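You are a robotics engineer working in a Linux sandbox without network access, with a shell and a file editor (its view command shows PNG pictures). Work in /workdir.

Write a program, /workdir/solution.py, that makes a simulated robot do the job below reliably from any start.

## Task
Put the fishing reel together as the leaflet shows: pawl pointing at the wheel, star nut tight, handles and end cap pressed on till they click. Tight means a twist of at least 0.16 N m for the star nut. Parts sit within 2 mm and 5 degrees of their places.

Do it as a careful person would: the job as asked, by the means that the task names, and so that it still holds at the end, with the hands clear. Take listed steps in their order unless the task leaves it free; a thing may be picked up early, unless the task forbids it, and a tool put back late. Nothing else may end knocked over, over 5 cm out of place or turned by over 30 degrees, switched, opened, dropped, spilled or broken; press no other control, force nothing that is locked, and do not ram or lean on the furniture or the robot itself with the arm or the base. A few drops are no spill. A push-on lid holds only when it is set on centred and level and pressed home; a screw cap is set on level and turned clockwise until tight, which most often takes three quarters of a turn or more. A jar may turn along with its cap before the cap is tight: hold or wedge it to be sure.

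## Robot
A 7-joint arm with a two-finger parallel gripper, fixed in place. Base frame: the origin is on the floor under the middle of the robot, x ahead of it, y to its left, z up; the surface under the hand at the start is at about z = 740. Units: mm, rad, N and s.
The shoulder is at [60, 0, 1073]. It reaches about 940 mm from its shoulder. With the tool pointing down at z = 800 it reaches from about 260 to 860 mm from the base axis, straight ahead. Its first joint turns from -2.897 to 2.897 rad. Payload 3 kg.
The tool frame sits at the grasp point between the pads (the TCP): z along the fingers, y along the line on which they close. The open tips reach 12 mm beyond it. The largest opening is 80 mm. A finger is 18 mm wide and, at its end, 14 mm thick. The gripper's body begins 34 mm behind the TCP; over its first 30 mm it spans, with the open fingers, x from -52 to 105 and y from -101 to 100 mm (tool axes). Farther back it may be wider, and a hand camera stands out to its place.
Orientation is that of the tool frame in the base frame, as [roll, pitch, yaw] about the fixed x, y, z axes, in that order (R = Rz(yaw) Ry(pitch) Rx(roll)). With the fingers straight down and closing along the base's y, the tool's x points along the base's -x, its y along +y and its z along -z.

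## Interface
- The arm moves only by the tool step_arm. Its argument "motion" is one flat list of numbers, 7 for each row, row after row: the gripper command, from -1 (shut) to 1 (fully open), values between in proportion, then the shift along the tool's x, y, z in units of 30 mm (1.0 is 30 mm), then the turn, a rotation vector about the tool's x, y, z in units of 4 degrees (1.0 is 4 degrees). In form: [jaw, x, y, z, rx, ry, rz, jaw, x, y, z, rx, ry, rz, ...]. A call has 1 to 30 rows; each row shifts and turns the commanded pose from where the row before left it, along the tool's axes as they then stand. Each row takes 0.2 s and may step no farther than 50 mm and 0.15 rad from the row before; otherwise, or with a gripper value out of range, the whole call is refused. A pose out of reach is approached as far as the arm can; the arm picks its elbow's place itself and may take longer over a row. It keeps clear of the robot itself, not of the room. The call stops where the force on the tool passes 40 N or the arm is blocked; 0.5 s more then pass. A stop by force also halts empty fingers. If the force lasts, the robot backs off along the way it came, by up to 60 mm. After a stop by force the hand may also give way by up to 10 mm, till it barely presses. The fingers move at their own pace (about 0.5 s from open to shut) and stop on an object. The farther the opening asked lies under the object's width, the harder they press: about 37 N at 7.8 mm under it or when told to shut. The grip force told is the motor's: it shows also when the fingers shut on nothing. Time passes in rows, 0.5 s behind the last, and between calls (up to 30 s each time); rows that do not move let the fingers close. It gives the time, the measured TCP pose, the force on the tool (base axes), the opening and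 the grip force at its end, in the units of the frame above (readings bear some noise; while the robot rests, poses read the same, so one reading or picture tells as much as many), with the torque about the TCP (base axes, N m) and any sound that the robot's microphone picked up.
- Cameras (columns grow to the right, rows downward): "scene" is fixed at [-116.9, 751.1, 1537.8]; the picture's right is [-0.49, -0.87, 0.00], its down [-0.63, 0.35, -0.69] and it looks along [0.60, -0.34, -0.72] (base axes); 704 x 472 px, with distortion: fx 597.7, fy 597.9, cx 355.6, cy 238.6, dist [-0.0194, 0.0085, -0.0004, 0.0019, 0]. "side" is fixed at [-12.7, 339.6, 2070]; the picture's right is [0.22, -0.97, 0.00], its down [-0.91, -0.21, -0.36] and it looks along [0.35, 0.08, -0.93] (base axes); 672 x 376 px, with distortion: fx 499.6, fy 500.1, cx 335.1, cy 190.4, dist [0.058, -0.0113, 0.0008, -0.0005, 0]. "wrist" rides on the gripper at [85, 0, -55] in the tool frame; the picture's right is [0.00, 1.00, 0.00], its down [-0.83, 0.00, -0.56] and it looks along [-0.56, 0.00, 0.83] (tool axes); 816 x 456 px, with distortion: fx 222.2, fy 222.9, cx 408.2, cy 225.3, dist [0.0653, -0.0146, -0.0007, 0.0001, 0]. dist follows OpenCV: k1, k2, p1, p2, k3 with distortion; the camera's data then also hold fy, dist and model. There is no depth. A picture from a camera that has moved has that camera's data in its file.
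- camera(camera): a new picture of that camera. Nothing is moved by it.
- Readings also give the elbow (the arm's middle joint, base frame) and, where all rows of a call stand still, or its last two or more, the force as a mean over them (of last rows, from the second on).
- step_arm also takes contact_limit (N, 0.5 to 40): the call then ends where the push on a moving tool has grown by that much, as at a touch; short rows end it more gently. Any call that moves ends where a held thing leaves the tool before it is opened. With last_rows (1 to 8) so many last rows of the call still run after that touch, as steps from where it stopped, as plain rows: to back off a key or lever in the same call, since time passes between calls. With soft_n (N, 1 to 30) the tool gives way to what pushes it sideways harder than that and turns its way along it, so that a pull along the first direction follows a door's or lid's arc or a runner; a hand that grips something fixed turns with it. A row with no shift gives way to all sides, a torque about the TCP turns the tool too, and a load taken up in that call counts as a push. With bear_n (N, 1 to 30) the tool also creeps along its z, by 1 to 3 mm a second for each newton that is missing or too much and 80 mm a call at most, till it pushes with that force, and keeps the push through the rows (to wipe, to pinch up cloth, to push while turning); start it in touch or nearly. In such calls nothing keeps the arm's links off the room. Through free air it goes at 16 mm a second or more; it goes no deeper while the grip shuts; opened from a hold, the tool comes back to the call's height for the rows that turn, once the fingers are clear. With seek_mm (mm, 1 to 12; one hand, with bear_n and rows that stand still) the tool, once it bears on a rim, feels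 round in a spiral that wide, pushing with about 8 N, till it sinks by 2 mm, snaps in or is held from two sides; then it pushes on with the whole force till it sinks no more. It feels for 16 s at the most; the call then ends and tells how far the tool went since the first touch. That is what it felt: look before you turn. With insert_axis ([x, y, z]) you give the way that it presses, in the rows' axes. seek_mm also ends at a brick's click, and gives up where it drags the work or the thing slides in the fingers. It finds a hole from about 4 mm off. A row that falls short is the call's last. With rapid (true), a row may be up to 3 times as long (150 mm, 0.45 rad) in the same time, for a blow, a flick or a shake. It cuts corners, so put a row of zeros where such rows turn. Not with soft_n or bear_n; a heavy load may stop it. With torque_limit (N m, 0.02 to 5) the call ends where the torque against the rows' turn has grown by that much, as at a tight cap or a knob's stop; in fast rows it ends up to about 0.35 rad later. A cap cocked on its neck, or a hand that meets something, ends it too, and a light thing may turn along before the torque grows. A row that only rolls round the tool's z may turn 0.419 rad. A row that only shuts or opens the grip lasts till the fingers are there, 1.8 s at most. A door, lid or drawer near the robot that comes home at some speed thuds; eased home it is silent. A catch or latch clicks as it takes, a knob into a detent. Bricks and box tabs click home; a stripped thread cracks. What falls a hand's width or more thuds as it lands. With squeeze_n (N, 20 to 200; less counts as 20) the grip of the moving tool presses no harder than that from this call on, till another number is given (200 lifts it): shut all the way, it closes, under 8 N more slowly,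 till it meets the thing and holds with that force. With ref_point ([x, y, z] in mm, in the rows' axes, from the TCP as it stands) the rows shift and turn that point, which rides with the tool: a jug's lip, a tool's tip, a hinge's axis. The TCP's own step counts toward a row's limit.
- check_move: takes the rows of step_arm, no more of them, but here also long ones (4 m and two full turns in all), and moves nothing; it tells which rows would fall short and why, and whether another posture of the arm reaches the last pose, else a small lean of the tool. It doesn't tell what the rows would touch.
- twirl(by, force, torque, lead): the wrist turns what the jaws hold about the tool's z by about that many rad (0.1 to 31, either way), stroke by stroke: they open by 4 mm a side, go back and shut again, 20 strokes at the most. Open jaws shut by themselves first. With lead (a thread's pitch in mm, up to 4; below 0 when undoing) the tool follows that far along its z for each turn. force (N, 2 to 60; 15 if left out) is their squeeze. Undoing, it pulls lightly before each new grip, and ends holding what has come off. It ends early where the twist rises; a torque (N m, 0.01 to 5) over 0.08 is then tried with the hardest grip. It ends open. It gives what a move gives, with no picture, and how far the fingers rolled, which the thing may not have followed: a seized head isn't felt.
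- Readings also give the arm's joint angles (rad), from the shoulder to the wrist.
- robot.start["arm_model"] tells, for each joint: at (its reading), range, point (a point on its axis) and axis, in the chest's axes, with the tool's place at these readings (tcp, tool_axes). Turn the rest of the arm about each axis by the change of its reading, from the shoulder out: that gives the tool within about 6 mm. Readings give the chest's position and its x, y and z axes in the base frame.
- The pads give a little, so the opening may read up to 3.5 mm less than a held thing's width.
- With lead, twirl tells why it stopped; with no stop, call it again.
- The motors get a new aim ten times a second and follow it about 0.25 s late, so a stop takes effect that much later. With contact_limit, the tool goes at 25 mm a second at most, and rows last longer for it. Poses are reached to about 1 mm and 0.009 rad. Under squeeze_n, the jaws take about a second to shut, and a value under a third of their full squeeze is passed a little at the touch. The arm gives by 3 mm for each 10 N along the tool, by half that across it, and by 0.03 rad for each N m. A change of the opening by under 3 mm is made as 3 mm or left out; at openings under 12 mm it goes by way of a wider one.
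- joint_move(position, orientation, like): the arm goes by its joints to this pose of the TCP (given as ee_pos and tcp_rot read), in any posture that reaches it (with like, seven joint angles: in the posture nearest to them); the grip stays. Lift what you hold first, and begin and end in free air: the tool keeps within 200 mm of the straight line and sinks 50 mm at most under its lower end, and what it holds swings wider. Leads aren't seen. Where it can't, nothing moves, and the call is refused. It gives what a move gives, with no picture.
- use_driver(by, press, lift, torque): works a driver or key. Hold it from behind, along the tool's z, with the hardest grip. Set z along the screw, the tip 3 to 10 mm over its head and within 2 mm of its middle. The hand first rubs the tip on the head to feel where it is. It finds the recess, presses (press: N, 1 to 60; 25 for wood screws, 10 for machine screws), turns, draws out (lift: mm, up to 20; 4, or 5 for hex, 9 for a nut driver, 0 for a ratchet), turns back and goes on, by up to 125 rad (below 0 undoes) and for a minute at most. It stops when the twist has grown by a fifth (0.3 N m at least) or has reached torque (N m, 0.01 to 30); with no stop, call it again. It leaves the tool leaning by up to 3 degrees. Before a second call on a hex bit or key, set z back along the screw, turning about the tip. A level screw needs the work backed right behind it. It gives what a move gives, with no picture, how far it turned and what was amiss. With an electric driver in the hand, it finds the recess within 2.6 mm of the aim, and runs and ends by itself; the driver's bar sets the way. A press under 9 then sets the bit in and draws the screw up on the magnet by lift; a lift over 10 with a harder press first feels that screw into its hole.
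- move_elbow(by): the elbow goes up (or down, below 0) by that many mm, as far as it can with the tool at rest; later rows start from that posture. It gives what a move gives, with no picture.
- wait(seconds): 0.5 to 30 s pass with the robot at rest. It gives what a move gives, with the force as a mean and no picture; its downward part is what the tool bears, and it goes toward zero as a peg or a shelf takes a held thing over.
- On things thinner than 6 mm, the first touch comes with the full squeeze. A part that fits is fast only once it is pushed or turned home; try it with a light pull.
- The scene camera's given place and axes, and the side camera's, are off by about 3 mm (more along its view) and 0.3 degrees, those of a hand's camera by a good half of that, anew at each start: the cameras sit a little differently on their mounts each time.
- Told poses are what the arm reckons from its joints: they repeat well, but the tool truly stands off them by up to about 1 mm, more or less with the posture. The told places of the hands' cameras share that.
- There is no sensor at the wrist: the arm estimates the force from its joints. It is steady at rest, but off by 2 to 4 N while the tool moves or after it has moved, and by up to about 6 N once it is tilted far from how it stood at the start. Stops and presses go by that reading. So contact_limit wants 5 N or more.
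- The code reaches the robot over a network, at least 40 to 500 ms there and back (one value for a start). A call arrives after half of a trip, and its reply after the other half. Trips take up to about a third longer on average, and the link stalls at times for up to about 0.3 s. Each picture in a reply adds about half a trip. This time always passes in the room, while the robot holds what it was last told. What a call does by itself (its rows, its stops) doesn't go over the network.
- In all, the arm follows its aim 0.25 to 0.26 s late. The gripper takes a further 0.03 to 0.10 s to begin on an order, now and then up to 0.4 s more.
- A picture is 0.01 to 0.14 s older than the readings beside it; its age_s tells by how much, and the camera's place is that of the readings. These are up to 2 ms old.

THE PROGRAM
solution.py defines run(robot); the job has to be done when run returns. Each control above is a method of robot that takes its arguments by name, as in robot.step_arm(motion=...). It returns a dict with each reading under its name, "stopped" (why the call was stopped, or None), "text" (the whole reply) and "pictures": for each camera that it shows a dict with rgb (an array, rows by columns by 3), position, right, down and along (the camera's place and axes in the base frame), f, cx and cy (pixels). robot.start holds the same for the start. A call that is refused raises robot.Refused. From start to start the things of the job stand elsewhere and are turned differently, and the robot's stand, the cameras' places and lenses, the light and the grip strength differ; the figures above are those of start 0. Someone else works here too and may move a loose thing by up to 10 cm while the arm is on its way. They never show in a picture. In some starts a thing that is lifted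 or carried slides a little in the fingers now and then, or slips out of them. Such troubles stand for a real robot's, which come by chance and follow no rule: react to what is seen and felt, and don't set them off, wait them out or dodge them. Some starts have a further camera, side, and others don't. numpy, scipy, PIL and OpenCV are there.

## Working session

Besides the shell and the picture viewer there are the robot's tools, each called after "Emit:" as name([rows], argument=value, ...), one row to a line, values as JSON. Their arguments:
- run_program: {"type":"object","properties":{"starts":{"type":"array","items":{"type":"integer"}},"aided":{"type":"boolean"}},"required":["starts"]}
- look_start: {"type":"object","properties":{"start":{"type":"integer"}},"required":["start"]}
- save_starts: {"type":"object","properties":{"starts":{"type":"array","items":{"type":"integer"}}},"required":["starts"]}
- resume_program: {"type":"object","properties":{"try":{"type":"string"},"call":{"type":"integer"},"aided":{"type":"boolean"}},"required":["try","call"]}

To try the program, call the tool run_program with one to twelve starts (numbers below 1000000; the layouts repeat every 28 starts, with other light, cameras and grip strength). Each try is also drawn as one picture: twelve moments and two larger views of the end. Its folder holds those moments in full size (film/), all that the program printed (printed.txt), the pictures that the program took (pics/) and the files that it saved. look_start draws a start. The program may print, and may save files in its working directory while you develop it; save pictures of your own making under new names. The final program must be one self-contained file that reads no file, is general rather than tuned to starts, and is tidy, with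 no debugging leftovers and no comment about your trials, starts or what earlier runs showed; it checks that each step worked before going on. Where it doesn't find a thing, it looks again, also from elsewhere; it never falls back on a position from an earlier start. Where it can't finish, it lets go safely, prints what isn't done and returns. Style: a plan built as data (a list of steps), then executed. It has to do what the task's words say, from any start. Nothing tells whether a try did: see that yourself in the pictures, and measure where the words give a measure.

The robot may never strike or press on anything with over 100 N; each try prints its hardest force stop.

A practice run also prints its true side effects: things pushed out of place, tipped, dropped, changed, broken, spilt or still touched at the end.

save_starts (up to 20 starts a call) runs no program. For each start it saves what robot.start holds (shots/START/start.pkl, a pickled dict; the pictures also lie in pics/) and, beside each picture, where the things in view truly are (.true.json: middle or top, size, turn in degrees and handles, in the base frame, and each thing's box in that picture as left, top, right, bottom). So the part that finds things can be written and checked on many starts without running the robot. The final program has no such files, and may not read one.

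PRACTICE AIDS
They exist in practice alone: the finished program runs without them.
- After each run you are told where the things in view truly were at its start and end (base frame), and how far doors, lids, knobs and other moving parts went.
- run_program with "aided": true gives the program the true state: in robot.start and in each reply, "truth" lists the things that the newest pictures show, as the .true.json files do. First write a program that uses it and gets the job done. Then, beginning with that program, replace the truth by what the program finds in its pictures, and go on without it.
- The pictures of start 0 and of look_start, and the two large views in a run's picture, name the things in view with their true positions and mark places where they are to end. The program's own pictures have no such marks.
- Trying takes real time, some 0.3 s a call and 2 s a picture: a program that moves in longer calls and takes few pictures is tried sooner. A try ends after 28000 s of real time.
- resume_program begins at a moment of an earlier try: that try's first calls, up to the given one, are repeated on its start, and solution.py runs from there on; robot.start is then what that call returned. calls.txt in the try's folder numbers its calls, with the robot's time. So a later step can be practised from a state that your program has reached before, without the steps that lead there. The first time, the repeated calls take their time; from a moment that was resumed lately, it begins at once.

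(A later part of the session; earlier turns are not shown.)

```bash
cd /workdir && cat src/d_arm.py src/e_bench.py
```

```text
# ---------------------------------------------------------------- the arm

LIGHT_TOUCH, FIRM_PUSH = 6.0, 34.0


def between(start, goal, stride, turn):
    """Tool poses in even steps from start, which is left out, to goal."""
    change = goal - start
    count = int(max(np.linalg.norm(change[:3]) / stride, np.abs(change[3:]).max() / turn)) + 1
    return [start + change * step / count for step in range(1, count + 1)]


def lifted(pose, by):
    return pose + [0, 0, by, 0, 0]


def tool_pose(point, spot, yaw, tilt):
    """The tool's pose that brings a point, given in the tool's axes, to a spot in the room."""
    return np.r_[spot - apply(tool_frame([0, 0, 0, yaw, tilt]), point), yaw, tilt]


class Arm:
    """Moves the tool, always from its measured pose. load is the held thing, in the tool's axes."""
    YAW_RANGE = (-108, 198)
    FULL_STRETCH = 700.0

    def __init__(self, robot):
        self.robot, self.reading = robot, robot.start
        self.shoulder = np.add(robot.start['chest position'], robot.start['arm_model']['point'][0])
        self.opening, self.load, self.snapped = 80.0, None, False

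    @property
    def place(self):
        return np.array(self.reading['ee_pos'], float)

    @property
    def tool(self):
        tool = frame(self.place)
        tool[:3, :3] = Rotation.from_euler('xyz', self.reading['tcp_rot']).as_matrix()
        return tool

    @property
    def pose(self):
        """The yaw counts whole turns, as the last joint does."""
        tool = self.tool
        rough_yaw = heading(self.place) - np.degrees(self.reading['joint angles'][6])
        yaw = rough_yaw + wrap(heading(tool[:3, 1]) - 90 - rough_yaw)
        return np.r_[self.place, yaw, heading([-tool[2, 2], tool[:3, 2] @ towards_yaw(yaw)])]

    @property
    def width(self):
        return self.reading['gripper_width']

    @property
    def force(self):
        return np.array(self.reading.get('mean force', self.reading['contact_force']), float)

    @property
    def held(self):
        return Thing(self.load.shape, self.tool @ self.load.pose)

    @property
    def kind(self):
        return next(kind for kind in PARTS if kind.shape is self.load.shape)

    def stretch(self, pose):
        """How far the wrist is from the shoulder in this pose."""
        tool = tool_frame(pose)
        hand = apply(tool, [0, 0, -207]) - self.shoulder
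        return np.hypot(hand @ tool[:3, 2], np.linalg.norm(np.cross(hand, tool[:3, 2])) - 88)

    def yaws_at(self, spot, yaws):
        """Those of the yaws, give or take whole turns, that the last joint allows over a spot."""
        least, most = heading(spot) + np.array(self.YAW_RANGE)
        return [yaw for yaw in least + (np.asarray(yaws) - least) % 360 if yaw <= most]

    def rows(self, frames, stride=45.0, turn=8.0):
        rows, last = [], self.tool
        for goal in frames:
            shift = goal[:3, 3] - last[:3, 3]
            spin = Rotation.from_matrix(last[:3, :3].T @ goal[:3, :3]).as_rotvec()
            count = int(max(np.linalg.norm(shift) / stride, np.degrees(np.linalg.norm(spin)) / turn)) + 1
            for done in np.arange(count) / count:
                axes = last[:3, :3] @ Rotation.from_rotvec(spin * done).as_matrix()
                rows.append([self.opening / 40 - 1, *(shift @ axes / count / 30), *(np.degrees(spin) / count / 4)])
            last = goal
        return rows

    def frames(self, poses):
        corners = [self.pose, *poses]
        return [tool_frame(pose) for start, goal in zip(corners, poses) for pose in between(start, goal, 1000, 31)]

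    def take_in(self, reading):
        """Notes a reply; tells whether the call ran to its end."""
        self.reading = reading
        self.snapped |= any(line.startswith('heard') and ('snap' in line or 'click' in line)
                            for line in reading['text'].splitlines())
        if self.load and self.width < 6:
            slip, self.load = Slip(self.kind, self.held.place), None
            raise slip
        return not reading['stopped'] and 'out of reach' not in reading['text']

    def send(self, rows, **options):
        return all(self.take_in(self.robot.step_arm(motion=np.ravel(rows[at:at + 30]).tolist(), **options))
                   for at in range(0, len(rows), 30))

    def can_follow(self, poses):
        rows = self.rows(self.frames(poses), 1000, 45)
        return len(rows) <= 30 and 'every row is in reach' in self.robot.check_move(motion=np.ravel(rows).tolist())['text']

    def follow(self, poses, stride=45.0):
        if not self.send(self.rows(self.frames(poses), stride)):
            raise Setback('the arm was stopped on its way')

    def shift(self, by, stride=20.0, **options):
        return self.send(self.rows([frame(by) @ self.tool], stride), **options)

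    def settle(self, pose, within=0.4):
        """Goes straight to a pose nearby, and takes up what the joints' friction leaves."""
        for _ in range(6):
            miss = pose - self.pose
            if np.hypot(*miss[:2]) < within and abs(miss[2]) < 0.8 and np.abs(miss[3:]).max() < 0.8:
                break
            self.follow([self.pose + miss * (1.0 if np.abs(miss).max() > 2 else 0.7)], stride=15)

    def seek(self):
        """From a touch, feels round for a hole and sinks into it with a light push; tells whether it found one."""
        self.send(self.rows([self.tool]) * 3, bear_n=LIGHT_TOUCH, seek_mm=4, insert_axis=(-UP @ self.tool[:3, :3]).tolist())
        return 'sank' in (self.reading['stopped'] or '')

    def draw(self, way):
        """Moves sideways with a light push downward."""
        self.send(self.rows([frame(way) @ self.tool], 3), bear_n=LIGHT_TOUCH, insert_axis=(-UP @ self.tool[:3, :3]).tolist())

    def grip(self, opening):
        self.opening, self.load = min(opening, 80.0), None
        return self.send(self.rows([self.tool]))

    def twirl(self, **options):
        self.take_in(self.robot.twirl(**options))
        self.opening = self.width
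        return self.reading['stopped'] or ''

    def picture(self):
        return self.robot.camera(camera='wrist')['pictures']['wrist']

# ---------------------------------------------------------------- the bench

class Bench:
    """What is known to be on the table. The poses of the mounted parts are in the base's axes."""

    def __init__(self):
        self.base = self.rack = self.leaflet = self.table_outline = None
        self.loose = {kind: [] for kind in PARTS}
        self.mounted, self.home, self.fallen = {}, [], set()

    def on_reel(self, step):
        return Thing(step.part.shape, self.base.pose @ self.mounted[step])

    def mount(self, step, thing):
        self.mounted[step] = np.linalg.inv(self.base.pose) @ thing.pose

    def unmount(self, step):
        self.mounted.pop(step, None)
        self.home = [other for other in self.home if other is not step]

    def seated(self, step):
        """Notes that the step's part is home."""
        yaw = self.on_reel(step).yaw
        if step.facing is not None:
            yaw -= step.part.period * round(self.turn_of(step, 360) / step.part.period)
        self.mount(step, Thing(step.part.shape, frame(self.seat(step), yaw)))
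        self.home += [step] * (step not in self.home)

    def turn_of(self, step, period):
        """How far the step's part is turned from the way that it is to face."""
        return wrap(self.on_reel(step).yaw - self.base.yaw - step.facing, period)

    @property
    def spool_step(self):
        return next((step for step in self.home if step.part is SPOOL), None)

    def fixed(self, but=None):
        return [self.base, self.rack, self.leaflet, *(self.on_reel(step) for step in self.mounted if step is not but)]

    def things(self, but=None):
        loose = [thing for things in self.loose.values() for thing in things if thing is not but]
        return self.fixed(but) + loose

    def cloud(self, but=None):
        return np.concatenate([apply(thing.pose, thing.shape.skin) for thing in self.things(but)])

    def note(self, kind, thing):
        """A loose part has been measured: it takes the place of all that was sighted there."""
        for other, things in self.loose.items():
            things[:] = [old for old in things if np.linalg.norm(other.middle(old) - kind.middle(thing)) > 16]
        self.loose[kind].insert(0, thing)

    def dropped(self, kind, place):
        """A part has fallen from a place: it is sought under there first, and may have landed on its side."""
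        self.fallen.add(kind)
        self.loose[kind].insert(0, Thing(kind.shape, frame((*place[:2], ground_height(place[None, :2], self.fixed())[0]))))

    def is_free(self, kind, thing):
        """Whether a sighting can be of a loose part rather than of one on the reel."""
        return all(np.linalg.norm((kind.middle(thing) - self.on_reel(step).place)[:2]) > 16 for step in self.mounted)

    def post(self, step):
        """The top of the spindle or pin that the step's part goes on."""
        if step.post in HANDLE_PINS:
            return apply(self.on_reel(self.spool_step).pose, HANDLE_PINS[step.post])
        return apply(self.base.pose, SPINDLE_TOP if step.post == 'spindle' else PAWL_PIN)

    def seat(self, step):
        """Where the foot of the step's part belongs."""
        return np.r_[self.post(step)[:2], TABLE_TOP + step.seat]

    def ridges(self):
        return [self.rack.pose @ frame((0, y, RIDGE_TOP)) for y in RIDGES]

    def rests(self, kind, spot):
        """The ways in which a part near a spot may rest, as (height of the ground, poses that look alike)."""
        heights = np.unique(ground_height(spot[:2] + np.r_[circle(5, 6), circle(11, 12), circle(17, 18)], self.fixed()).round(1))
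        propped = [(height, kind.leanings()) for height in heights[:-1] if kind.width > 2 * kind.height]
        return [(height, poses) for height in heights for poses in kind.stances(15, kind in self.fallen)] + propped

    def bears(self, kind, thing):
        """Whether a part in this pose neither cuts into what is under it nor would fall."""
        foot = np.concatenate([circle(share * kind.width / 2, int(40 * share)) for share in (0.4, 0.7, 0.95)])
        points = apply(thing.pose, np.r_[kind.shape.skin, level(foot, 0)])
        gaps = points[:, 2] - ground_height(points[:, :2], self.fixed())
        feet = (points[gaps < 2.5, :2] - kind.middle(thing)[:2]).astype(np.float32)
        return np.percentile(gaps, 8) > -2.5 and len(feet) > 0 and cv2.pointPolygonTest(cv2.convexHull(feet), (0, 0), True) > -5

    def clearance(self, pose, opening, cloud, load=None, floor=-np.inf):
        """The gap between the hand, with its load, and the table's things; the fingers may come down to floor."""
        tool, hand = tool_frame(pose), hand_shape(round(opening))
        gap = min(BODY.gap(tool, cloud), hand.gap(tool, cloud[cloud[:, 2] > floor]),
                  apply(tool, BODY.skin)[:, 2].min() - TABLE_TOP)
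        if floor < TABLE_TOP:
            gap = min(gap, apply(tool, hand.skin)[:, 2].min() - TABLE_TOP)
        if load:
            gap = min(gap, load.shape.gap(tool @ load.pose, cloud), apply(tool @ load.pose, load.shape.skin)[:, 2].min() - TABLE_TOP)
        return gap

    def hides(self, pose, spot):
        """Whether a spot is out of the camera's sight from this pose of the tool."""
        eye = apply(tool_frame(pose), CAMERA)
        return any(thing.shape.entry(thing.pose, eye, spot[None])[0] < 1 for thing in self.fixed())

    def room(self, spots, but=None):
        """How far each spot is from the table's edge and from its things, the high ones counting as nearer."""
        cloud = self.cloud(but)
        return np.array([min(np.min(np.linalg.norm(cloud[:, :2] - spot[:2], axis=1) - np.minimum(cloud[:, 2] - TABLE_TOP, 50)),
                             cv2.pointPolygonTest(self.table_outline, tuple(spot[:2]), True)) for spot in spots])

    def free_spots(self, near):
        """Spots on the table with room for the hand all round, the nearest first."""
        spots = lattice(-700, 700, -700, 700, 25).reshape(-1, 2)
        spots = spots[np.abs(np.linalg.norm(spots, axis=1) - 520) < 130]
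        cost = np.linalg.norm(spots - near[:2], axis=1) - 10 * np.minimum(self.room(spots), 70)
        return level(spots[np.argsort(cost)], TABLE_TOP)


# ---------------------------------------------------------------- seeing

class Eye:
    """Finds and measures things with the hand's camera."""

    def __init__(self, arm, bench):
        self.arm, self.bench = arm, bench
        self.shift, self.table_tone, self.base_fits = np.zeros(3), np.zeros(3), 0

    def look(self):
        hand = Thing(hand_shape(round(self.arm.width)), self.arm.tool)
        return View(self.arm.picture(), [hand], self.shift, self.table_tone)

    def calibrate(self):
        """Finds where the camera truly sits from the open fingers in its picture."""
        view, tool = View(self.arm.picture()), self.arm.tool
        shifts = np.array(list(itertools.product(np.arange(-5.6, 5.7, 0.7), repeat=3)))
        pads, support = fit(search(pad_shape(self.arm.width), [tool], shifts, [view]), [view], (5, 5, 5, 0, 0, 0))
        if support < 0.5:
            raise Setback('the fingers are not seen')
        self.shift, self.table_tone = view.axes @ (tool[:3, 3] - pads.place), view.find_table_tone()

    def find_fixtures(self, views, middle):
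        """Finds the base, the rack and the leaflet behind them; tells whether all were seen."""
        bench, chart = self.bench, Chart(views, middle, 600)
        bases, racks = ([thing for score, thing in chart.find(kind, 1) if score > LIKELY] for kind in (BASE, RACK))
        if not (bases and racks):
            return False
        facing = [[frame(yaw=bases[0].yaw + turn) for turn in range(-30, 31, 5)]]
        for _, leaflet in chart.find(LEAFLET, 4, facing):
            if 100 < apply(np.linalg.inv(bases[0].pose), leaflet.place)[0] < 330:
                sideways = np.outer(np.arange(-80, 81, 1.5), leaflet.pose[:3, 1])
                bench.leaflet = fit(search(LEAFLET.shape, [leaflet.pose], sideways, views), views, (3, 3, 0, 0, 0, 1))[0]
                bench.base, bench.rack, bench.table_outline = bases[0], racks[0], chart.table_outline
                return True
        return False

    def chart(self, views, middle, extent):
        base, rack, leaflet, *mounted = self.bench.fixed()
        return Chart(views, middle, extent, [base, rack, *mounted], [leaflet])

    def refit(self, thing, view, screens):
        """A thing that stands level, measured anew; None where it is not seen."""
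        shifts = level(lattice(-3, 3, -3, 3, 0.75).reshape(-1, 2), 0)
        thing = search(thing.shape, [thing.pose], shifts, [view], screens)
        thing, support = fit(thing, [view], (1.5, 1.5, 0, 0, 0, 1.5), screens)
        return thing if support > 0.3 else None

    def refit_reel(self, view, hiding=()):
        """Measures the base anew. One view tells little of the distance, so that is averaged over all."""
        bench = self.bench
        base = self.refit(bench.base, view, [*bench.fixed()[1:], *hiding])
        ahead = towards_yaw(self.arm.pose[3])
        if base:
            self.base_fits += 1
            farther = (base.place - bench.base.place) @ ahead
            bench.base = Thing(base.shape, frame(-ahead * farther * (1 - 1 / self.base_fits)) @ base.pose)
        if bench.spool_step and self.arm.pose[4] < 30:
            self.refit_spool(view, hiding, ahead)

    def refit_spool(self, view, hiding, ahead):
        """Measures the spool's turn by its pins and the handles that are home on them."""
        bench, spool = self.bench, self.bench.on_reel(self.bench.spool_step)
        handles = [step for step in bench.home if step.post in HANDLE_PINS]
        screens = [*hiding, *(bench.on_reel(step) for step in bench.mounted if step not in (*handles, bench.spool_step))]
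        marks, shifts = marks_shape(*(step.post for step in handles)), np.outer(np.arange(-3, 3.1, 1), ahead)
        for reach, least in ((4, 0.45), (88, 0.5)):
            turned = [spool.pose @ frame(yaw=turn) for turn in np.arange(-reach, reach + 1)]
            found, support = fit(search(marks, turned, shifts, [view], screens), [view], (0.5, 0.5, 0, 0, 0, 2), screens)
            if support > least:
                bench.mount(bench.spool_step, Thing(spool.shape, frame(spool.place, found.yaw)))
                for step in handles:
                    bench.seated(step)
                return

    def measure(self, kind, spot, view):
        """The part that rests near a spot, as (score, thing)."""
        screens, best = self.bench.fixed(), (0.0, None)
        wide, narrow = (level(lattice(-reach, reach, -reach, reach, 1).reshape(-1, 2), 0) for reach in (12, 1))
        for height, poses in self.bench.rests(kind, spot):
            thing = search(kind.shape, [frame((*spot[:2], height)) @ pose for pose in poses], wide, [view], screens)
            middle, lean = kind.middle(thing), lean_of(thing.pose)
            turns = kind.yaws(3) if lean < 5 else range(-9, 10, 3)
            thing = search(kind.shape, [frame(middle, turn) @ frame(-middle) @ thing.pose for turn in turns], narrow, [view], screens)
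            rocking = 2.5 if 5 < lean < 60 else 0.1
            thing, support = fit(thing, [view], (2, 2, 0.03, rocking, rocking, 5), screens)
            sight, afloat = thing.place - view.eye, apply(thing.pose, kind.shape.skin)[:, 2].min() - height
            thing.pose[:3, 3] -= sight * afloat / sight[2]
            score = support * min(1.0, colour_match(thing, [view], screens) / 0.35)
            if score > best[0] and self.bench.bears(kind, thing):
                best = score, thing
        return best

    def locate(self, kind, guess):
        """A part of this kind at the guess or else not far from it; None if there is none."""
        bench, view, spot = self.bench, self.look(), kind.middle(guess)
        if np.linalg.norm(spot - bench.rack.place) < 120:
            bench.rack = self.refit(bench.rack, view, bench.things(bench.rack)[2:]) or bench.rack
        score, thing = self.measure(kind, spot, view)
        if score < SURE:
            for _, other in self.chart([view], spot, 150).find(kind, 2):
                if bench.is_free(kind, other):
                    score, thing = max((score, thing), self.measure(kind, kind.middle(other), view), key=lambda pair: pair[0])
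        return thing if score > 0.38 else None

    def measure_load(self, view):
        """Measures how the held part lies between the fingers: much as it was, unless it has plainly slid or swung.
        Tells whether it was seen."""
        tool, held, kind, screens = self.arm.tool, self.arm.held, self.arm.kind, self.bench.fixed()
        axes = np.c_[unit(tool[:3, 0] * [1, 1, 0]), tool[:3, 1], UP]
        thing = search(kind.shape, [held.pose], np.outer(np.arange(-3, 3.1, 0.5), UP), [view], screens)
        thing, support = fit(thing, [view], (0.3, 0.3, 2, 0, 1, 2), screens, axes)
        middle = frame(kind.middle(held), self.arm.pose[3])
        swung = [middle @ frame(pitch=pitch) @ np.linalg.inv(middle) @ held.pose for pitch in range(-40, 41, 4)]
        slid = search(kind.shape, swung, lattice(-6, 6, -9, 4.5, 0.75).reshape(-1, 2) @ axes.T[::2], [view], screens)
        slid, slid_support = fit(slid, [view], (1, 0.3, 1, 0, 3, 2), screens, axes)
        if slid_support > support + 0.2:
            thing, support = slid, slid_support
        if support > 0.25:
            self.arm.load = Thing(kind.shape, np.linalg.inv(tool) @ thing.pose)
        return support > 0.25

    def inspect(self, step, view):
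        """The step's part as it sits on its post; None if it is not there."""
        bench, kind = self.bench, step.part
        self.refit_reel(view)
        bench.unmount(step)
        seat, screens = bench.seat(step), bench.fixed()
        heights = np.arange(0, bench.post(step)[2] - seat[2] + 3, 6)
        shifts = lattice(-2, 2, -3, 3, 0.5).reshape(-1, 2) @ [view.axes[0], UP]
        poses = [frame(seat + UP * height, yaw) for height in heights for yaw in kind.yaws(3)]
        thing, support = fit(search(kind.shape, poses, shifts, [view], screens), [view], (0.2, 0.2, 2, 1, 1, 5), screens)
        if support * min(1.0, colour_match(thing, [view], screens) / 0.35) < LIKELY:
            return None
        bench.mount(step, thing)
        return thing
```

```bash
cd /workdir && cat src/f_moves.py
```

```text
# ---------------------------------------------------------------- planning moves

HOVER = 55.0        # the height over a grasp from which the part is measured
PLAY = 11.0         # how much wider than a part the fingers open
ASTRIDE = 15.0      # the opening with which the fingertips pass down the spindle
PALM_ROOM = 31.0    # how far the grasp point may go below the spindle's top


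class Planner:
    """Chooses poses and ways for the hand that are in reach and clear of the things."""

    def __init__(self, arm, bench):
        self.arm, self.bench = arm, bench

    def route(self, goal):
        """Up, across at the lowest clear height, and down; None if there is no such way."""
        arm, start, cloud = self.arm, self.arm.pose, self.bench.cloud()
        for height in np.arange(max(start[2], goal[2]), TABLE_TOP + 420, 20):
            first, last = lifted(start, height - start[2]), lifted(goal, height - goal[2])
            for detour in (0, 120):
                via = (first + last) / 2 - np.r_[detour * towards_yaw(heading(first + last)), 0, 0]
                path = [first, *between(first, via, 18, 7), *between(via, last, 18, 7)]
                if all(arm.stretch(pose) < arm.FULL_STRETCH + 8 and self.bench.clearance(pose, arm.opening, cloud, arm.load) > 12
                       for pose in path):
                    return [first, first, via, last, last, goal]
        return None

    def travel(self, goal):
        route = self.route(goal)
        if route is None:
            raise Setback('there is no clear way')
        self.arm.follow(route)

    def strain(self, pose):
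        """The cost of an arm that is nearly stretched out or much folded."""
        stretch = self.arm.stretch(pose)
        return np.inf if stretch > self.arm.FULL_STRETCH else max(0, stretch - 645) / 15 + max(0, 440 - stretch) / 25

    def effort(self, pose):
        change = np.abs(pose - self.arm.pose)
        return self.strain(pose) + abs(pose[3] - heading(pose)) / 90 + change[3] / 120 + change[4] / 40

    def choose(self, options, rate):
        """The best pose in reach, or None. options: (cost, pose); rate gives a pose's further cost and its last form."""
        rated = []
        for cost, pose in sorted(((cost + self.effort(pose), pose) for cost, pose in options), key=lambda option: option[0]):
            if cost == np.inf or (len(rated) > 20 and cost > min(total for total, _ in rated) + 2):
                break
            further, pose = rate(pose)
            if further < np.inf:
                rated.append((cost + further, pose))
        for _, pose in sorted(rated, key=lambda option: option[0])[:12]:
            route = self.route(lifted(pose, HOVER))
            if route and self.arm.can_follow([*route, pose]):
                return pose
        return None

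    @staticmethod
    def tightness(gap):
        return max(0, 12 - gap) / 2.5 if gap > 1.5 else np.inf

    def roomiest(self, options, opening, cloud, floor):
        return self.choose(options, lambda pose: (self.tightness(self.bench.clearance(pose, opening, cloud, floor=floor)), pose))

    def grasp(self, kind, thing, for_mounting):
        """The tool's pose for taking a part: so that it can be mounted, or else just so that it can be shifted."""
        bench, axis, lean = self.bench, thing.pose[:3, 2], lean_of(thing.pose)
        spot, opening = apply(thing.pose, UP * kind.hold), kind.width + PLAY
        if kind.is_on_edge(thing):
            return None
        if lean > 8:
            yaws = heading(axis) + np.array([0, 180])
        else:
            yaws = thing.yaw + np.arange(0, 360, kind.grip_period if for_mounting else min(kind.grip_period, 180))
        options = []
        for yaw in self.arm.yaws_at(spot, yaws):
            along = lean * np.cos(np.radians(yaw - heading(axis)))
            least, best, most = kind.tilts if for_mounting else (along - 36, along, along + 32)
            options += [(abs(tilt - best) / 10, np.r_[spot, yaw, tilt - along])
                        for tilt in {best, *np.arange(most, least - 1, -4)} if -50 < tilt - along < 40]
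        others, cloud = bench.things(thing), bench.cloud(thing)
        tip = level(lattice(-11, 11, kind.width / 2 - 2, opening / 2 + 16, 2.75).reshape(-1, 2), 12)
        core = apply(thing.pose, np.outer(np.arange(0.125, kind.height, 0.25), UP))

        def rate(pose):
            tips = apply(tool_frame(pose), np.r_[tip, tip * [1, -1, 1]])
            rise = max(0, np.max(ground_height(tips[:, :2], others) + 1.5 - tips[:, 2]))
            pose = lifted(pose, rise)
            gripped = apply(np.linalg.inv(tool_frame(pose)), core)
            overlap = 0.25 * np.sum((np.abs(gripped[:, 0]) < 9) & (gripped[:, 2] < 12 + 1.5 * (rise > 1.5)))
            if overlap < 2.75:
                return np.inf, pose
            gap = bench.clearance(pose, opening, cloud, floor=kind.middle(thing)[2] + 2)
            hidden = bench.hides(lifted(pose, HOVER), core[-1])
            return rise / 3 + max(0, 6 - overlap) / 1.5 + 3 * hidden + self.tightness(gap), pose
        return self.choose(options, rate)

    def upright_tilt(self):
        axis = self.arm.load.pose[:3, 2]
        return heading([-axis[2], -axis[0]])

    def holding_at(self, foot, yaw):
        """The tool's pose that holds the load upright with its foot at a spot."""
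        return tool_pose(self.arm.load.place, foot, yaw, self.upright_tilt())

    def load_yaw(self):
        """The upright load's yaw less the tool's."""
        return heading((tool_frame(self.holding_at(np.zeros(3), 0)) @ self.arm.load.pose)[:, 0])

    def lowest(self, step, pose):
        """A pose over the step's post, raised to where the palm keeps off the spindle's top."""
        return lifted(pose, max(0, self.bench.post(step)[2] - PALM_ROOM - pose[2])) if step.post == 'spindle' else pose

    def mounting(self, step):
        """The tool's pose at the end of setting the load on its post."""
        bench, cloud, seat = self.bench, self.bench.cloud(), self.bench.seat(step)
        yaws = np.arange(0, 360, 10)
        if step.facing is not None:
            yaws = bench.base.yaw + step.facing - self.load_yaw() + np.arange(0, 360, step.part.period)
        options = [(0, self.lowest(step, self.holding_at(seat, yaw))) for yaw in self.arm.yaws_at(seat, yaws)]
        return self.roomiest(options, step.part.width + PLAY, cloud, seat[2] + 6)

    def tips_at(self, spot, tilts):
        """The ways of putting the fingertips' lowest edge on a spot."""
        return [(abs(tilt) / 8, tool_pose([9 * np.sign(tilt), 0, 12], spot, yaw, tilt))
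                for tilt in tilts for yaw in self.arm.yaws_at(spot, np.arange(0, 360, 10))]

    def pressing(self, step, height):
        """The tool's pose with the fingertips at this height on the axis of the step's post."""
        options = self.tips_at(np.r_[self.bench.post(step)[:2], height], (0, 28, -47))
        return self.roomiest(options, self.arm.opening, self.bench.cloud(step), height + 0.5)

    def viewing(self, spot):
        """A pose of the tool from which a spot is seen from close by."""
        bench, cloud = self.bench, self.bench.cloud()
        options = [(height / 40 + abs(tilt) / 15, np.r_[spot + UP * height, yaw, tilt]) for height in (45, 75, 110, 150)
                   for tilt in (0, -25, 25) for yaw in self.arm.yaws_at(spot, np.arange(0, 360, 30))]
        return self.choose(options, lambda pose: (
            8 * bench.hides(pose, spot + 5 * towards_yaw(pose[3] + 180)) + self.tightness(bench.clearance(pose, self.arm.opening, cloud) - 8), pose))

    def dragging(self, kind, thing):
        """The shut fingertips' pose on top of a hemmed-in part, and the way along which it is drawn into the open."""
        bench, cloud = self.bench, self.bench.cloud(thing)
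        top = np.r_[kind.middle(thing)[:2], apply(thing.pose, kind.shape.skin)[:, 2].max()]
        beside = cloud[cloud[:, 2] > apply(thing.pose, kind.shape.skin)[:, 2].min() + 3]
        least = min(2, kind.shape.gap(thing.pose, beside) - 0.5)
        ways = np.array([length * towards_yaw(yaw) for yaw in range(0, 360, 15) for length in (30, 60) if all(
            kind.shape.gap(frame(gone * towards_yaw(yaw)) @ thing.pose, beside) > least for gone in range(5, length + 1, 5))])
        for way in ways[np.argsort(-bench.room(top + ways, thing))][:6] if len(ways) else ():
            swept = np.concatenate([cloud - way * share for share in (0, 0.33, 0.67, 1)])
            pose = self.roomiest(self.tips_at(top, range(-35, 22, 7)), 0, swept, top[2] - 1)
            if pose is not None and self.arm.stretch(pose + np.r_[way, 0, 0]) < self.arm.FULL_STRETCH:
                return pose, way
        return None

    def tipping(self, kind, thing):
        """The tool's poses for taking a part that stands on its side by its faces, and for setting it on the rack's edge
        so far out that it tips flat."""
        arm, bench, cloud = self.arm, self.bench, self.bench.cloud(thing)
        heights = apply(thing.pose, kind.shape.skin)[:, 2]
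        spot = np.r_[kind.middle(thing)[:2], heights.max() + 6]
        options = [(abs(tilt) / 10, np.r_[spot, yaw, tilt]) for tilt in (0, -20, 20)
                   for yaw in arm.yaws_at(spot, heading(thing.pose[:3, 2]) + np.array([90, 270]))]
        grasp = self.roomiest(options, kind.height + PLAY, cloud, heights.min() + 2)
        if grasp is None:
            return None
        edges = [(x, y, RACK_TOP + spot[2] - heights.min()) for x in (-32.5, 32.5) for y in (-68, -25, 25, 68)]
        options = [(0, np.r_[edge, yaw, grasp[4]]) for edge in apply(bench.rack.pose, edges)
                   for yaw in arm.yaws_at(edge, bench.rack.yaw + np.array([90, 270]))]
        brink = self.roomiest(options, kind.height + 2 * PLAY, cloud, TABLE_TOP + RACK_TOP + 1)
        return None if brink is None else (grasp, brink)

    def parking(self):
        """The tool's pose that lays the load on a free spot, turned so that it is easy to take again."""
        arm, bench, kind, cloud = self.arm, self.bench, self.arm.kind, self.bench.cloud()
        tilt = self.upright_tilt()
        on_side = kind.can_lie and abs(tilt) > 40
        tilt = np.clip(tilt - 90 * np.sign(tilt) * on_side, -45, 30)
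        tool = tool_frame([0, 0, 0, 0, tilt])
        laid = tool @ arm.load.pose
        depth = -min(apply(laid, kind.shape.skin)[:, 2].min(), apply(tool, hand_shape(round(arm.width)).skin)[:, 2].min())
        pointing = heading(laid[:, 2] if on_side else laid[:, 0])

        def rate(pose):
            again = np.r_[pose[:3], pose[3] + pointing, kind.tilts[1] - 90 * on_side] if on_side or kind is PAWL else pose
            if len(arm.yaws_at(pose, [again[3] - 10, again[3] + 10])) < 2:
                return np.inf, pose
            gap = min(bench.clearance(each, kind.width + PLAY, cloud, floor=TABLE_TOP + 1) for each in (pose, again))
            return self.tightness(gap) + 2 * self.strain(again), pose
        return self.choose([(rank / 4, np.r_[spot + UP * depth, yaw, tilt]) for rank, spot in enumerate(bench.free_spots(arm.place)[:30:2])
                            for yaw in arm.yaws_at(spot, range(0, 360, 30))], rate)
```

```bash
cd /workdir && cat src/g_job.py
```

```text
# ---------------------------------------------------------------- the job

@dataclass(eq=False)
class Step:
    """Set a part on a post and finish it. seat: the height of its foot over the table when it is home.
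    lead_in: how far down the post it goes without a firm push. facing: its yaw on the base, where that matters."""
    part: Kind
    post: str
    seat: float
    finish: str
    lead_in: float
    facing: float = None

    def __str__(self):
        return f'{self.part.name} on the {self.post}'


PLAN = [
    Step(WHEEL, 'spindle', 40, 'slide', lead_in=35),
    Step(PAWL, 'pawl pin', 35.5, 'point', lead_in=6, facing=90),
    Step(BEARING, 'spindle', 50, 'push', lead_in=2.5),
    Step(SPOOL, 'spindle', 54, 'slide', lead_in=65, facing=90),
    Step(BEARING, 'spindle', 95, 'push', lead_in=2.5),
    Step(WASHER, 'spindle', 103, 'slide', lead_in=30),
    Step(COLLAR, 'spindle', 107, 'slide', lead_in=26),
    Step(NUT, 'spindle', 116, 'tighten', lead_in=10),
    Step(HANDLE, 'right pin', 84, 'crank', lead_in=10),
    Step(HANDLE, 'left pin', 84, 'crank', lead_in=10),
    Step(CAP, 'spindle', 131, 'click', lead_in=2.5),
]

# Rounds of outlooks over the table: (radius, bearing from the reel's, the tool's yaw from that bearing, tilt).
BEHIND = [(740, 15, -75, -15), (740, -15, 75, -15)]
OUTLOOKS = [
    [(470, -24, 0, -15), (470, 0, 0, -15), (470, 24, 0, -15)],
    [(620, 22, -60, -15), (600, 0, 0, -25), (620, -22, 60, -15)],
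    [(420, -45, 0, -30), (410, 0, 0, -30), (420, 45, 0, -30)],
    BEHIND,
]
OUTLOOK_HEIGHT = 290.0
# Where a hole is sought, one try after the other, along the line of sight: the camera is least sure of that.
NUDGES = (0.0, 3.5, -3.5, 0.0)
ATTEMPTS = 6
NUT_TORQUE, NUT_PITCH = 0.3, 1.5


class Job:
    def __init__(self, robot):
        self.arm, self.bench = Arm(robot), Bench()
        self.eye, self.planner = Eye(self.arm, self.bench), Planner(self.arm, self.bench)
        self.searches = 0

    def needed(self, pose, purpose):
        if pose is None:
            raise Setback(f'no pose for {purpose} is in reach')
        return pose

    # ---- finding things

    def outlook(self, bearing, radius, turn=0, yaw=0, tilt=-15):
        place = radius * towards_yaw(bearing + turn) + UP * (TABLE_TOP + OUTLOOK_HEIGHT)
        return np.r_[place, bearing + turn + yaw, tilt]

    def look_round(self, bearing, outlooks):
        """Pictures from those of the outlooks that are in reach. Till the table is known, the hand swings round high over it."""
        arm, views = self.arm, []
        for outlook in outlooks:
            pose = self.outlook(bearing, *outlook)
            swing = np.linspace(heading(arm.place), heading(pose), int(abs(heading(pose) - heading(arm.place)) / 50) + 2)
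            route = self.planner.route(pose) if self.bench.leaflet else [*(self.outlook(via, 470) for via in swing[1:-1]), pose]
            if route and arm.can_follow(route):
                arm.follow(route)
                views.append(self.eye.look())
        return views or [self.eye.look()], 700 * towards_yaw(bearing)

    def find_base(self, bearing):
        for turn in (0, -35, 35, 70, -70):
            views, middle = self.look_round(bearing + turn, OUTLOOKS[0][1:2])
            for score, base in Chart(views, middle, 700).find(BASE, 1):
                if score > LIKELY:
                    return base
        raise Setback('the reel base is not seen')

    def survey(self):
        """Finds the base, the rack and the leaflet, and sights the parts."""
        bench = self.bench
        self.arm.grip(80)
        self.eye.calibrate()
        bearing = heading(self.find_base(heading(self.arm.place)).place)
        for outlooks in OUTLOOKS[:3]:
            views, middle = self.look_round(bearing, outlooks)
            if self.eye.find_fixtures(views, middle):
                on_rack = [(LIKELY, kind, Thing(kind.shape, ridge)) for kind, ridge in zip((BEARING, WASHER, BEARING), bench.ridges())]
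                return self.sight(PARTS, views + self.look_round(bearing, BEHIND)[0], middle, on_rack)
        raise Setback('the base, the rack or the leaflet is not seen')

    def sight(self, kinds, views, middle, hints=()):
        """Notes where parts of these kinds seem to lie: first as many as are missing, then a spare sighting of each.
        Every sighting is checked from close by before it is used."""
        bench, chart = self.bench, self.eye.chart(views, middle, 600)
        sightings = [(score, kind, thing) for kind in kinds for score, thing in chart.find(kind, 4) if bench.is_free(kind, thing)]
        for kind in kinds:
            bench.loose[kind] = []
        for spare, (score, kind, thing) in itertools.product((0, 1), sorted([*sightings, *hints], key=lambda sighting: -sighting[0])):
            missing = sum(step.part is kind and step not in bench.mounted for step in PLAN)
            taken = any(old.shape.gap(old.pose, kind.middle(thing)[None]) < 4 for other in kinds for old in bench.loose[other])
            if not taken and len(bench.loose[kind]) < missing + spare * (score > SURE or len(kinds) == 1):
                bench.loose[kind].append(thing)

    def next_guess(self, kind):
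        """Where to look for a part next. Without a sighting, the table is looked over again, each time from elsewhere."""
        bench = self.bench
        while not bench.loose[kind]:
            self.searches += 1
            if self.searches > 3 * len(OUTLOOKS):
                raise Setback(f'no {kind.name} is seen')
            self.sight([kind], *self.look_round(heading(bench.base.place), OUTLOOKS[self.searches % len(OUTLOOKS)]))
            if kind in (BEARING, WASHER) and not bench.loose[kind]:
                bench.loose[kind].append(Thing(kind.shape, bench.ridges()[1]))
        return bench.loose[kind][0]

    # ---- taking and laying down

    def fetch(self, kind):
        """Ends with a part of this kind held so that it can be mounted."""
        arm, bench, planner, measured, looks = self.arm, self.bench, self.planner, None, 0
        for _ in range(20):
            thing = self.next_guess(kind)
            arm.opening = kind.width + PLAY
            grasp = planner.grasp(kind, thing, True)
            mountable = grasp is not None
            grasp = grasp if mountable else planner.grasp(kind, thing, False)
            if thing is measured and grasp is None:
                tipping = kind.is_on_edge(thing) and planner.tipping(kind, thing)
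                self.tip_over(kind, thing, *tipping) if tipping else self.drag(kind, thing)
            elif thing is measured and (looks > 2 or np.abs(arm.pose - lifted(grasp, HOVER)).max() < 9):
                self.take(kind, thing, grasp)
                if mountable:
                    return
                self.lay_down()
            else:
                looks = looks + 1 if thing is measured else 1
                measured = self.examine(kind, thing, planner.viewing(kind.middle(thing)) if grasp is None else lifted(grasp, HOVER))
        raise Setback(f'no {kind.name} could be taken')

    def examine(self, kind, guess, outlook):
        """Replaces a guess by the part that is seen there from the outlook, if there is one."""
        if outlook is not None:
            self.planner.travel(outlook)
        self.bench.loose[kind].remove(guess)
        thing = None if outlook is None else self.eye.locate(kind, guess)
        if thing:
            self.bench.note(kind, thing)
        return thing

    def drag(self, kind, thing):
        """Draws a hemmed-in part into the open, with the fingertips on its top."""
        arm, planner = self.arm, self.planner
        arm.opening = 0.0
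        dragging = planner.dragging(kind, thing)
        if dragging is None:
            self.bench.loose[kind].remove(thing)
        pose, way = self.needed(dragging, f'freeing the {kind.name}')
        planner.travel(lifted(pose, 8))
        arm.settle(lifted(pose, 6))
        arm.shift(-9 * UP, stride=1, contact_limit=LIGHT_TOUCH)
        arm.draw(way)
        arm.shift(UP * 30)
        self.bench.loose[kind][0] = Thing(kind.shape, frame(way) @ thing.pose)

    def tip_over(self, kind, thing, grasp, brink):
        """Lets a part that stands on its side tip flat off the rack's edge."""
        self.take(kind, thing, grasp)
        self.set_down(brink, kind.height + 2 * PLAY)

    def take(self, kind, thing, grasp):
        """Closes the fingers on a part and lifts it. For a thin one they first feel their way right down."""
        arm, on_edge = self.arm, kind.is_on_edge(thing)
        width = kind.height if on_edge else kind.width
        arm.opening = width + PLAY
        self.planner.travel(lifted(grasp, HOVER))
        arm.follow([lifted(grasp, 22)], stride=20)
        if not arm.shift(grasp[:3] - arm.place, stride=5, contact_limit=10) and arm.place[2] > grasp[2] + 2.5:
            raise Setback(f'the fingers landed on something beside the {kind.name}')
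        arm.settle(grasp, within=0.8)
        if grasp[2] > apply(thing.pose, UP * kind.hold)[2] + 1.5 and not on_edge:
            arm.shift(-5 * UP, stride=1, contact_limit=LIGHT_TOUCH)
        if not arm.grip(0) or abs(arm.width + 1 - width) > 4:
            arm.grip(width + PLAY)
            raise Setback(f'the fingers did not close on the {kind.name}')
        pose = np.linalg.inv(arm.tool) @ thing.pose
        if not on_edge:
            squared = Rotation.align_vectors([pose[:3, 2] * [1, 0, 1]], [pose[:3, 2]])[0].as_matrix()
            pose[:3, :3], pose[1, 3] = squared @ pose[:3, :3], 0
        arm.load = Thing(kind.shape, pose)
        self.bench.loose[kind].remove(thing)
        arm.shift(UP * 20, stride=10)

    def lay_down(self):
        self.set_down(self.needed(self.planner.parking(), f'laying the {self.arm.kind.name} down'), self.arm.kind.width + PLAY)

    def set_down(self, pose, opening):
        arm = self.arm
        self.planner.travel(lifted(pose, 22))
        arm.settle(lifted(pose, 22), within=0.6)
        arm.shift(-26 * UP, stride=2, contact_limit=LIGHT_TOUCH)
        self.bench.note(arm.kind, arm.held)
        arm.grip(opening)
        arm.shift(UP * 30)

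    def make_room(self, step):
        """Shifts the parts that the step's part would shut in once it is mounted."""
        bench = self.bench
        seated = Thing(step.part.shape, frame(bench.seat(step), bench.base.yaw + step.facing))
        for kind in dict.fromkeys(later.part for later in PLAN[PLAN.index(step) + 1:]):
            for thing in [thing for thing in bench.loose[kind] if np.linalg.norm(thing.place - bench.base.place) < 200]:
                bench.mount(step, seated)
                shut_in = self.planner.grasp(kind, thing, True) is None and self.planner.grasp(kind, thing, False) is None
                bench.unmount(step)
                if shut_in:
                    bench.loose[kind].sort(key=lambda other: other is not thing)
                    self.fetch(kind)
                    self.lay_down()

    # ---- mounting

    def line_up(self, step):
        """Holds the part upright over its post and measures both; gives the tool's yaw for setting it on."""
        arm, bench, planner = self.arm, self.bench, self.planner
        for _ in range(3):
            yaw = self.needed(planner.mounting(step), f'setting the {step}')[3]
            planner.travel(planner.holding_at(bench.post(step) + 22 * UP, yaw))
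            view = self.eye.look()
            if not self.eye.measure_load(view) or lean_of(arm.held.pose) > 25:
                break
            self.eye.refit_reel(view, [arm.held])
            if lean_of(arm.held.pose) < 5:
                return yaw
        raise Setback('the part has swung round between the fingers')

    def set_on(self, step):
        """Lowers the held part onto its post and lets it go."""
        arm, bench, planner = self.arm, self.bench, self.planner
        for nudge in NUDGES:
            yaw = self.line_up(step)
            arm.settle(planner.holding_at(bench.post(step) + nudge * towards_yaw(yaw) + 5 * UP, yaw))
            self.thread(step, planner.lowest(step, planner.holding_at(bench.seat(step) - 2 * UP, yaw))[2])
            if arm.snapped or self.is_threaded(step):
                bench.mount(step, arm.held)
                arm.grip(step.part.width + PLAY)
                arm.shift(UP * 35)
                return
            arm.shift(UP * (self.sunk(step) + 15), stride=5)
        raise Setback('the part does not go on')

    def thread(self, step, lowest):
        """Lets the held part down gently, to that height of the tool at most. Where it lands, the hole is felt for.
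        A part that the post stops cannot be above it, whatever was measured."""
        arm = self.arm
        arm.snapped = False
        if arm.shift(-11 * UP, stride=1, contact_limit=LIGHT_TOUCH):
            arm.shift((lowest - arm.place[2]) * UP, stride=2.5, contact_limit=LIGHT_TOUCH)
        arm.load.pose[:3, 3] += np.clip(self.sunk(step), -2.5, 0) * UP @ arm.tool[:3, :3]
        caught = self.sunk(step) < step.lead_in and arm.seek()
        if (caught or self.sunk(step) > 1.8) and self.sunk(step) < 6:
            arm.shift(-10 * UP, stride=1, contact_limit=2.5 * LIGHT_TOUCH)

    def is_threaded(self, step):
        """Whether the held part has gone down round its post, and not beside it."""
        if self.sunk(step) < min(step.lead_in, 10):
            return False
        seen = self.eye.measure_load(self.eye.look())
        held = self.arm.held
        return seen and lean_of(held.pose) < 14 and np.linalg.norm((held.place - self.bench.post(step))[:2]) < 6

    def sunk(self, step):
        """How far down its post the held part is."""
        return self.bench.post(step)[2] - self.arm.held.place[2]

    def inspect(self, step):
        """How far the step's part is above its seat."""
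        thing = self.eye.inspect(step, self.eye.look()) or self.look_at_post(step)
        if thing is None:
            raise Setback('the part is not on its post')
        return thing.place[2] - self.bench.seat(step)[2]

    def look_at(self, spot):
        self.arm.opening = 60.0
        self.planner.travel(self.needed(self.planner.viewing(spot + UP), 'looking at the reel'))
        return self.eye.look()

    def look_at_post(self, step):
        return self.eye.inspect(step, self.look_at(self.bench.post(step)))

    def press(self, step, height, firmly=True):
        """Pushes the part's top down to a height with the fingertips; firmly: on till it snaps or bears a firm push.
        Gives how far above that height they stopped."""
        arm, bench = self.arm, self.bench
        pose = self.needed(self.planner.pressing(step, height), f'pressing the {step}')
        above = lifted(pose, max(bench.post(step)[2], bench.on_reel(step).place[2] + step.part.height) + 7 - height)
        self.planner.travel(above)
        arm.settle(above, within=0.6)
        rest = arm.force[2]
        arm.shift(pose[:3] - arm.place, stride=3, contact_limit=FIRM_PUSH - 7)
        for _ in range(30 if firmly else 0):
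            enough = FIRM_PUSH if arm.place[2] > pose[2] + 0.5 else FIRM_PUSH - 6
            if arm.snapped or arm.force[2] - rest > enough or arm.place[2] < pose[2] - 3 or not arm.shift(-2 * UP):
                break
        short = arm.place[2] - pose[2]
        arm.shift((above[2] - arm.place[2] + 30) * UP)
        return short

    def slide(self, step):
        """Sees that the part has slid home by itself, and pushes it there if it has not."""
        if self.inspect(step) > 2.5:
            self.push(step)

    def push(self, step):
        """Pushes the part down to its seat and feels that it is there."""
        home = self.bench.seat(step)[2] + step.part.height
        under_palm = self.bench.post(step)[2] - PALM_ROOM - 12
        above_seat = self.inspect(step)
        self.arm.opening = ASTRIDE if step.post == 'spindle' else 0.0
        if step.post == 'spindle' and home < under_palm < home + above_seat - 15:
            self.press(step, under_palm, firmly=False)
        short = self.press(step, home)
        if short > 2.2 or (short < -1.5 and self.inspect(step) > 2.5):
            raise Setback('the part does not go down to its seat')

    def point(self, step):
        """Turns the part on its pin till it faces the right way."""
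        arm, bench = self.arm, self.bench
        self.slide(step)
        for _ in range(6):
            facing, miss = bench.base.yaw + step.facing, -bench.turn_of(step, 360)
            if abs(miss) < 2.5:
                return
            yaw = arm.yaws_at(bench.seat(step), [facing - np.clip(miss, -20, 20)])[0]
            grasp = np.r_[bench.seat(step) + UP * step.part.hold, yaw, step.part.tilts[1]]
            arm.opening = step.part.width + 2 * PLAY
            self.planner.travel(lifted(grasp, 25))
            arm.settle(grasp)
            arm.grip(0)
            arm.follow([arm.pose + [0, 0, 0, np.clip(miss, -35, 35), 0]])
            arm.grip(step.part.width + PLAY)
            arm.shift(UP * 35)
            self.inspect(step)
        raise Setback('the part does not point the right way')

    def tighten(self, step):
        """Turns the nut down its thread till it bears the twist."""
        arm, bench = self.arm, self.bench
        self.inspect(step)
        nut = bench.on_reel(step)
        yaw = bench.base.yaw + wrap(nut.yaw - bench.base.yaw, step.part.period)
        grasp = np.r_[bench.post(step)[:2], nut.place[2] + step.part.hold, yaw, 0]
        arm.opening = step.part.width + PLAY
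        self.planner.travel(lifted(grasp, 25))
        arm.settle(grasp)
        tight = any('rose to the torque' in arm.twirl(by=4 * np.pi, force=15, torque=NUT_TORQUE, lead=NUT_PITCH) for _ in range(5))
        arm.shift(UP * 40)
        if not tight or self.inspect(step) > 2.5:
            raise Setback('the nut is not tight')

    def click(self, step):
        """Presses the part on till it is heard to click."""
        self.inspect(step)
        if not self.arm.snapped:
            self.arm.opening = 0.0
            self.press(step, self.bench.seat(step)[2] + step.part.height)
        if self.inspect(step) > 6 or not self.arm.snapped:
            raise Setback('the part has not clicked home')

    def crank(self, step):
        """Clicks a handle on, and by it turns the spool back where that has crept round."""
        arm, bench = self.arm, self.bench
        self.click(step)
        bench.seated(step)
        for _ in range(4):
            self.eye.refit_reel(self.look_at(apply(bench.base.pose, SPINDLE_TOP)))
            turn = bench.turn_of(bench.spool_step, 180)
            if abs(turn) < 2.5:
                return
            arm.opening = step.part.width + PLAY
            spot = bench.seat(step) + UP * step.part.hold
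            options = [(0, np.r_[spot, yaw, 0]) for yaw in arm.yaws_at(spot, range(0, 360, 15))]
            grasp = self.needed(self.planner.roomiest(options, arm.opening, bench.cloud(step), spot[2] - 12), 'turning the spool')
            self.planner.travel(lifted(grasp, 30))
            arm.settle(grasp)
            arm.grip(0)
            arm.follow([np.r_[apply(frame(bench.base.place, back), arm.place - bench.base.place), grasp[3:]]
                        for back in np.linspace(0, -turn, int(abs(turn) / 4) + 2)[1:]], stride=2)
            arm.grip(step.part.width + PLAY)
            arm.shift(UP * 45)
        raise Setback('the spool does not stay turned as the leaflet shows')

    # ---- carrying the plan out

    def perform(self, step):
        """Carries out one step. stray: a part that has left the hand, and the place near which it must be."""
        arm, bench, stray = self.arm, self.bench, None
        self.searches = 0
        for _ in range(ATTEMPTS):
            try:
                if arm.load:
                    self.lay_down()
                if not (stray and self.look_at_post(step)):
                    if stray:
                        bench.dropped(*stray)
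                    stray = None
                    if step.part is SPOOL:
                        self.make_room(step)
                    self.fetch(step.part)
                    self.set_on(step)
                    stray = step.part, bench.post(step)
                getattr(self, step.finish)(step)
                return bench.seated(step)
            except Setback as setback:
                print(f'{step}: {setback}')
                if isinstance(setback, Slip):
                    stray = setback.kind, setback.place
        raise Setback(f'gave up after {ATTEMPTS} attempts')

    def withdraw(self):
        """Lays down what is still held and takes the hand away."""
        if self.arm.load:
            self.lay_down()
        if self.bench.leaflet:
            self.planner.travel(self.outlook(heading(self.bench.base.place), 470))


def run(robot):
    job, steps = Job(robot), list(PLAN)
    try:
        job.survey()
        while steps:
            job.perform(steps[0])
            steps.pop(0)
    except (Setback, robot.Refused) as trouble:
        print(f'Stopped: {trouble}')
    try:
        job.withdraw()
    except (Setback, robot.Refused) as trouble:
        print(f'The hand could not withdraw: {trouble}')
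    print('Not done: ' + ', '.join(map(str, steps)) if steps else 'The reel is put together.')
```

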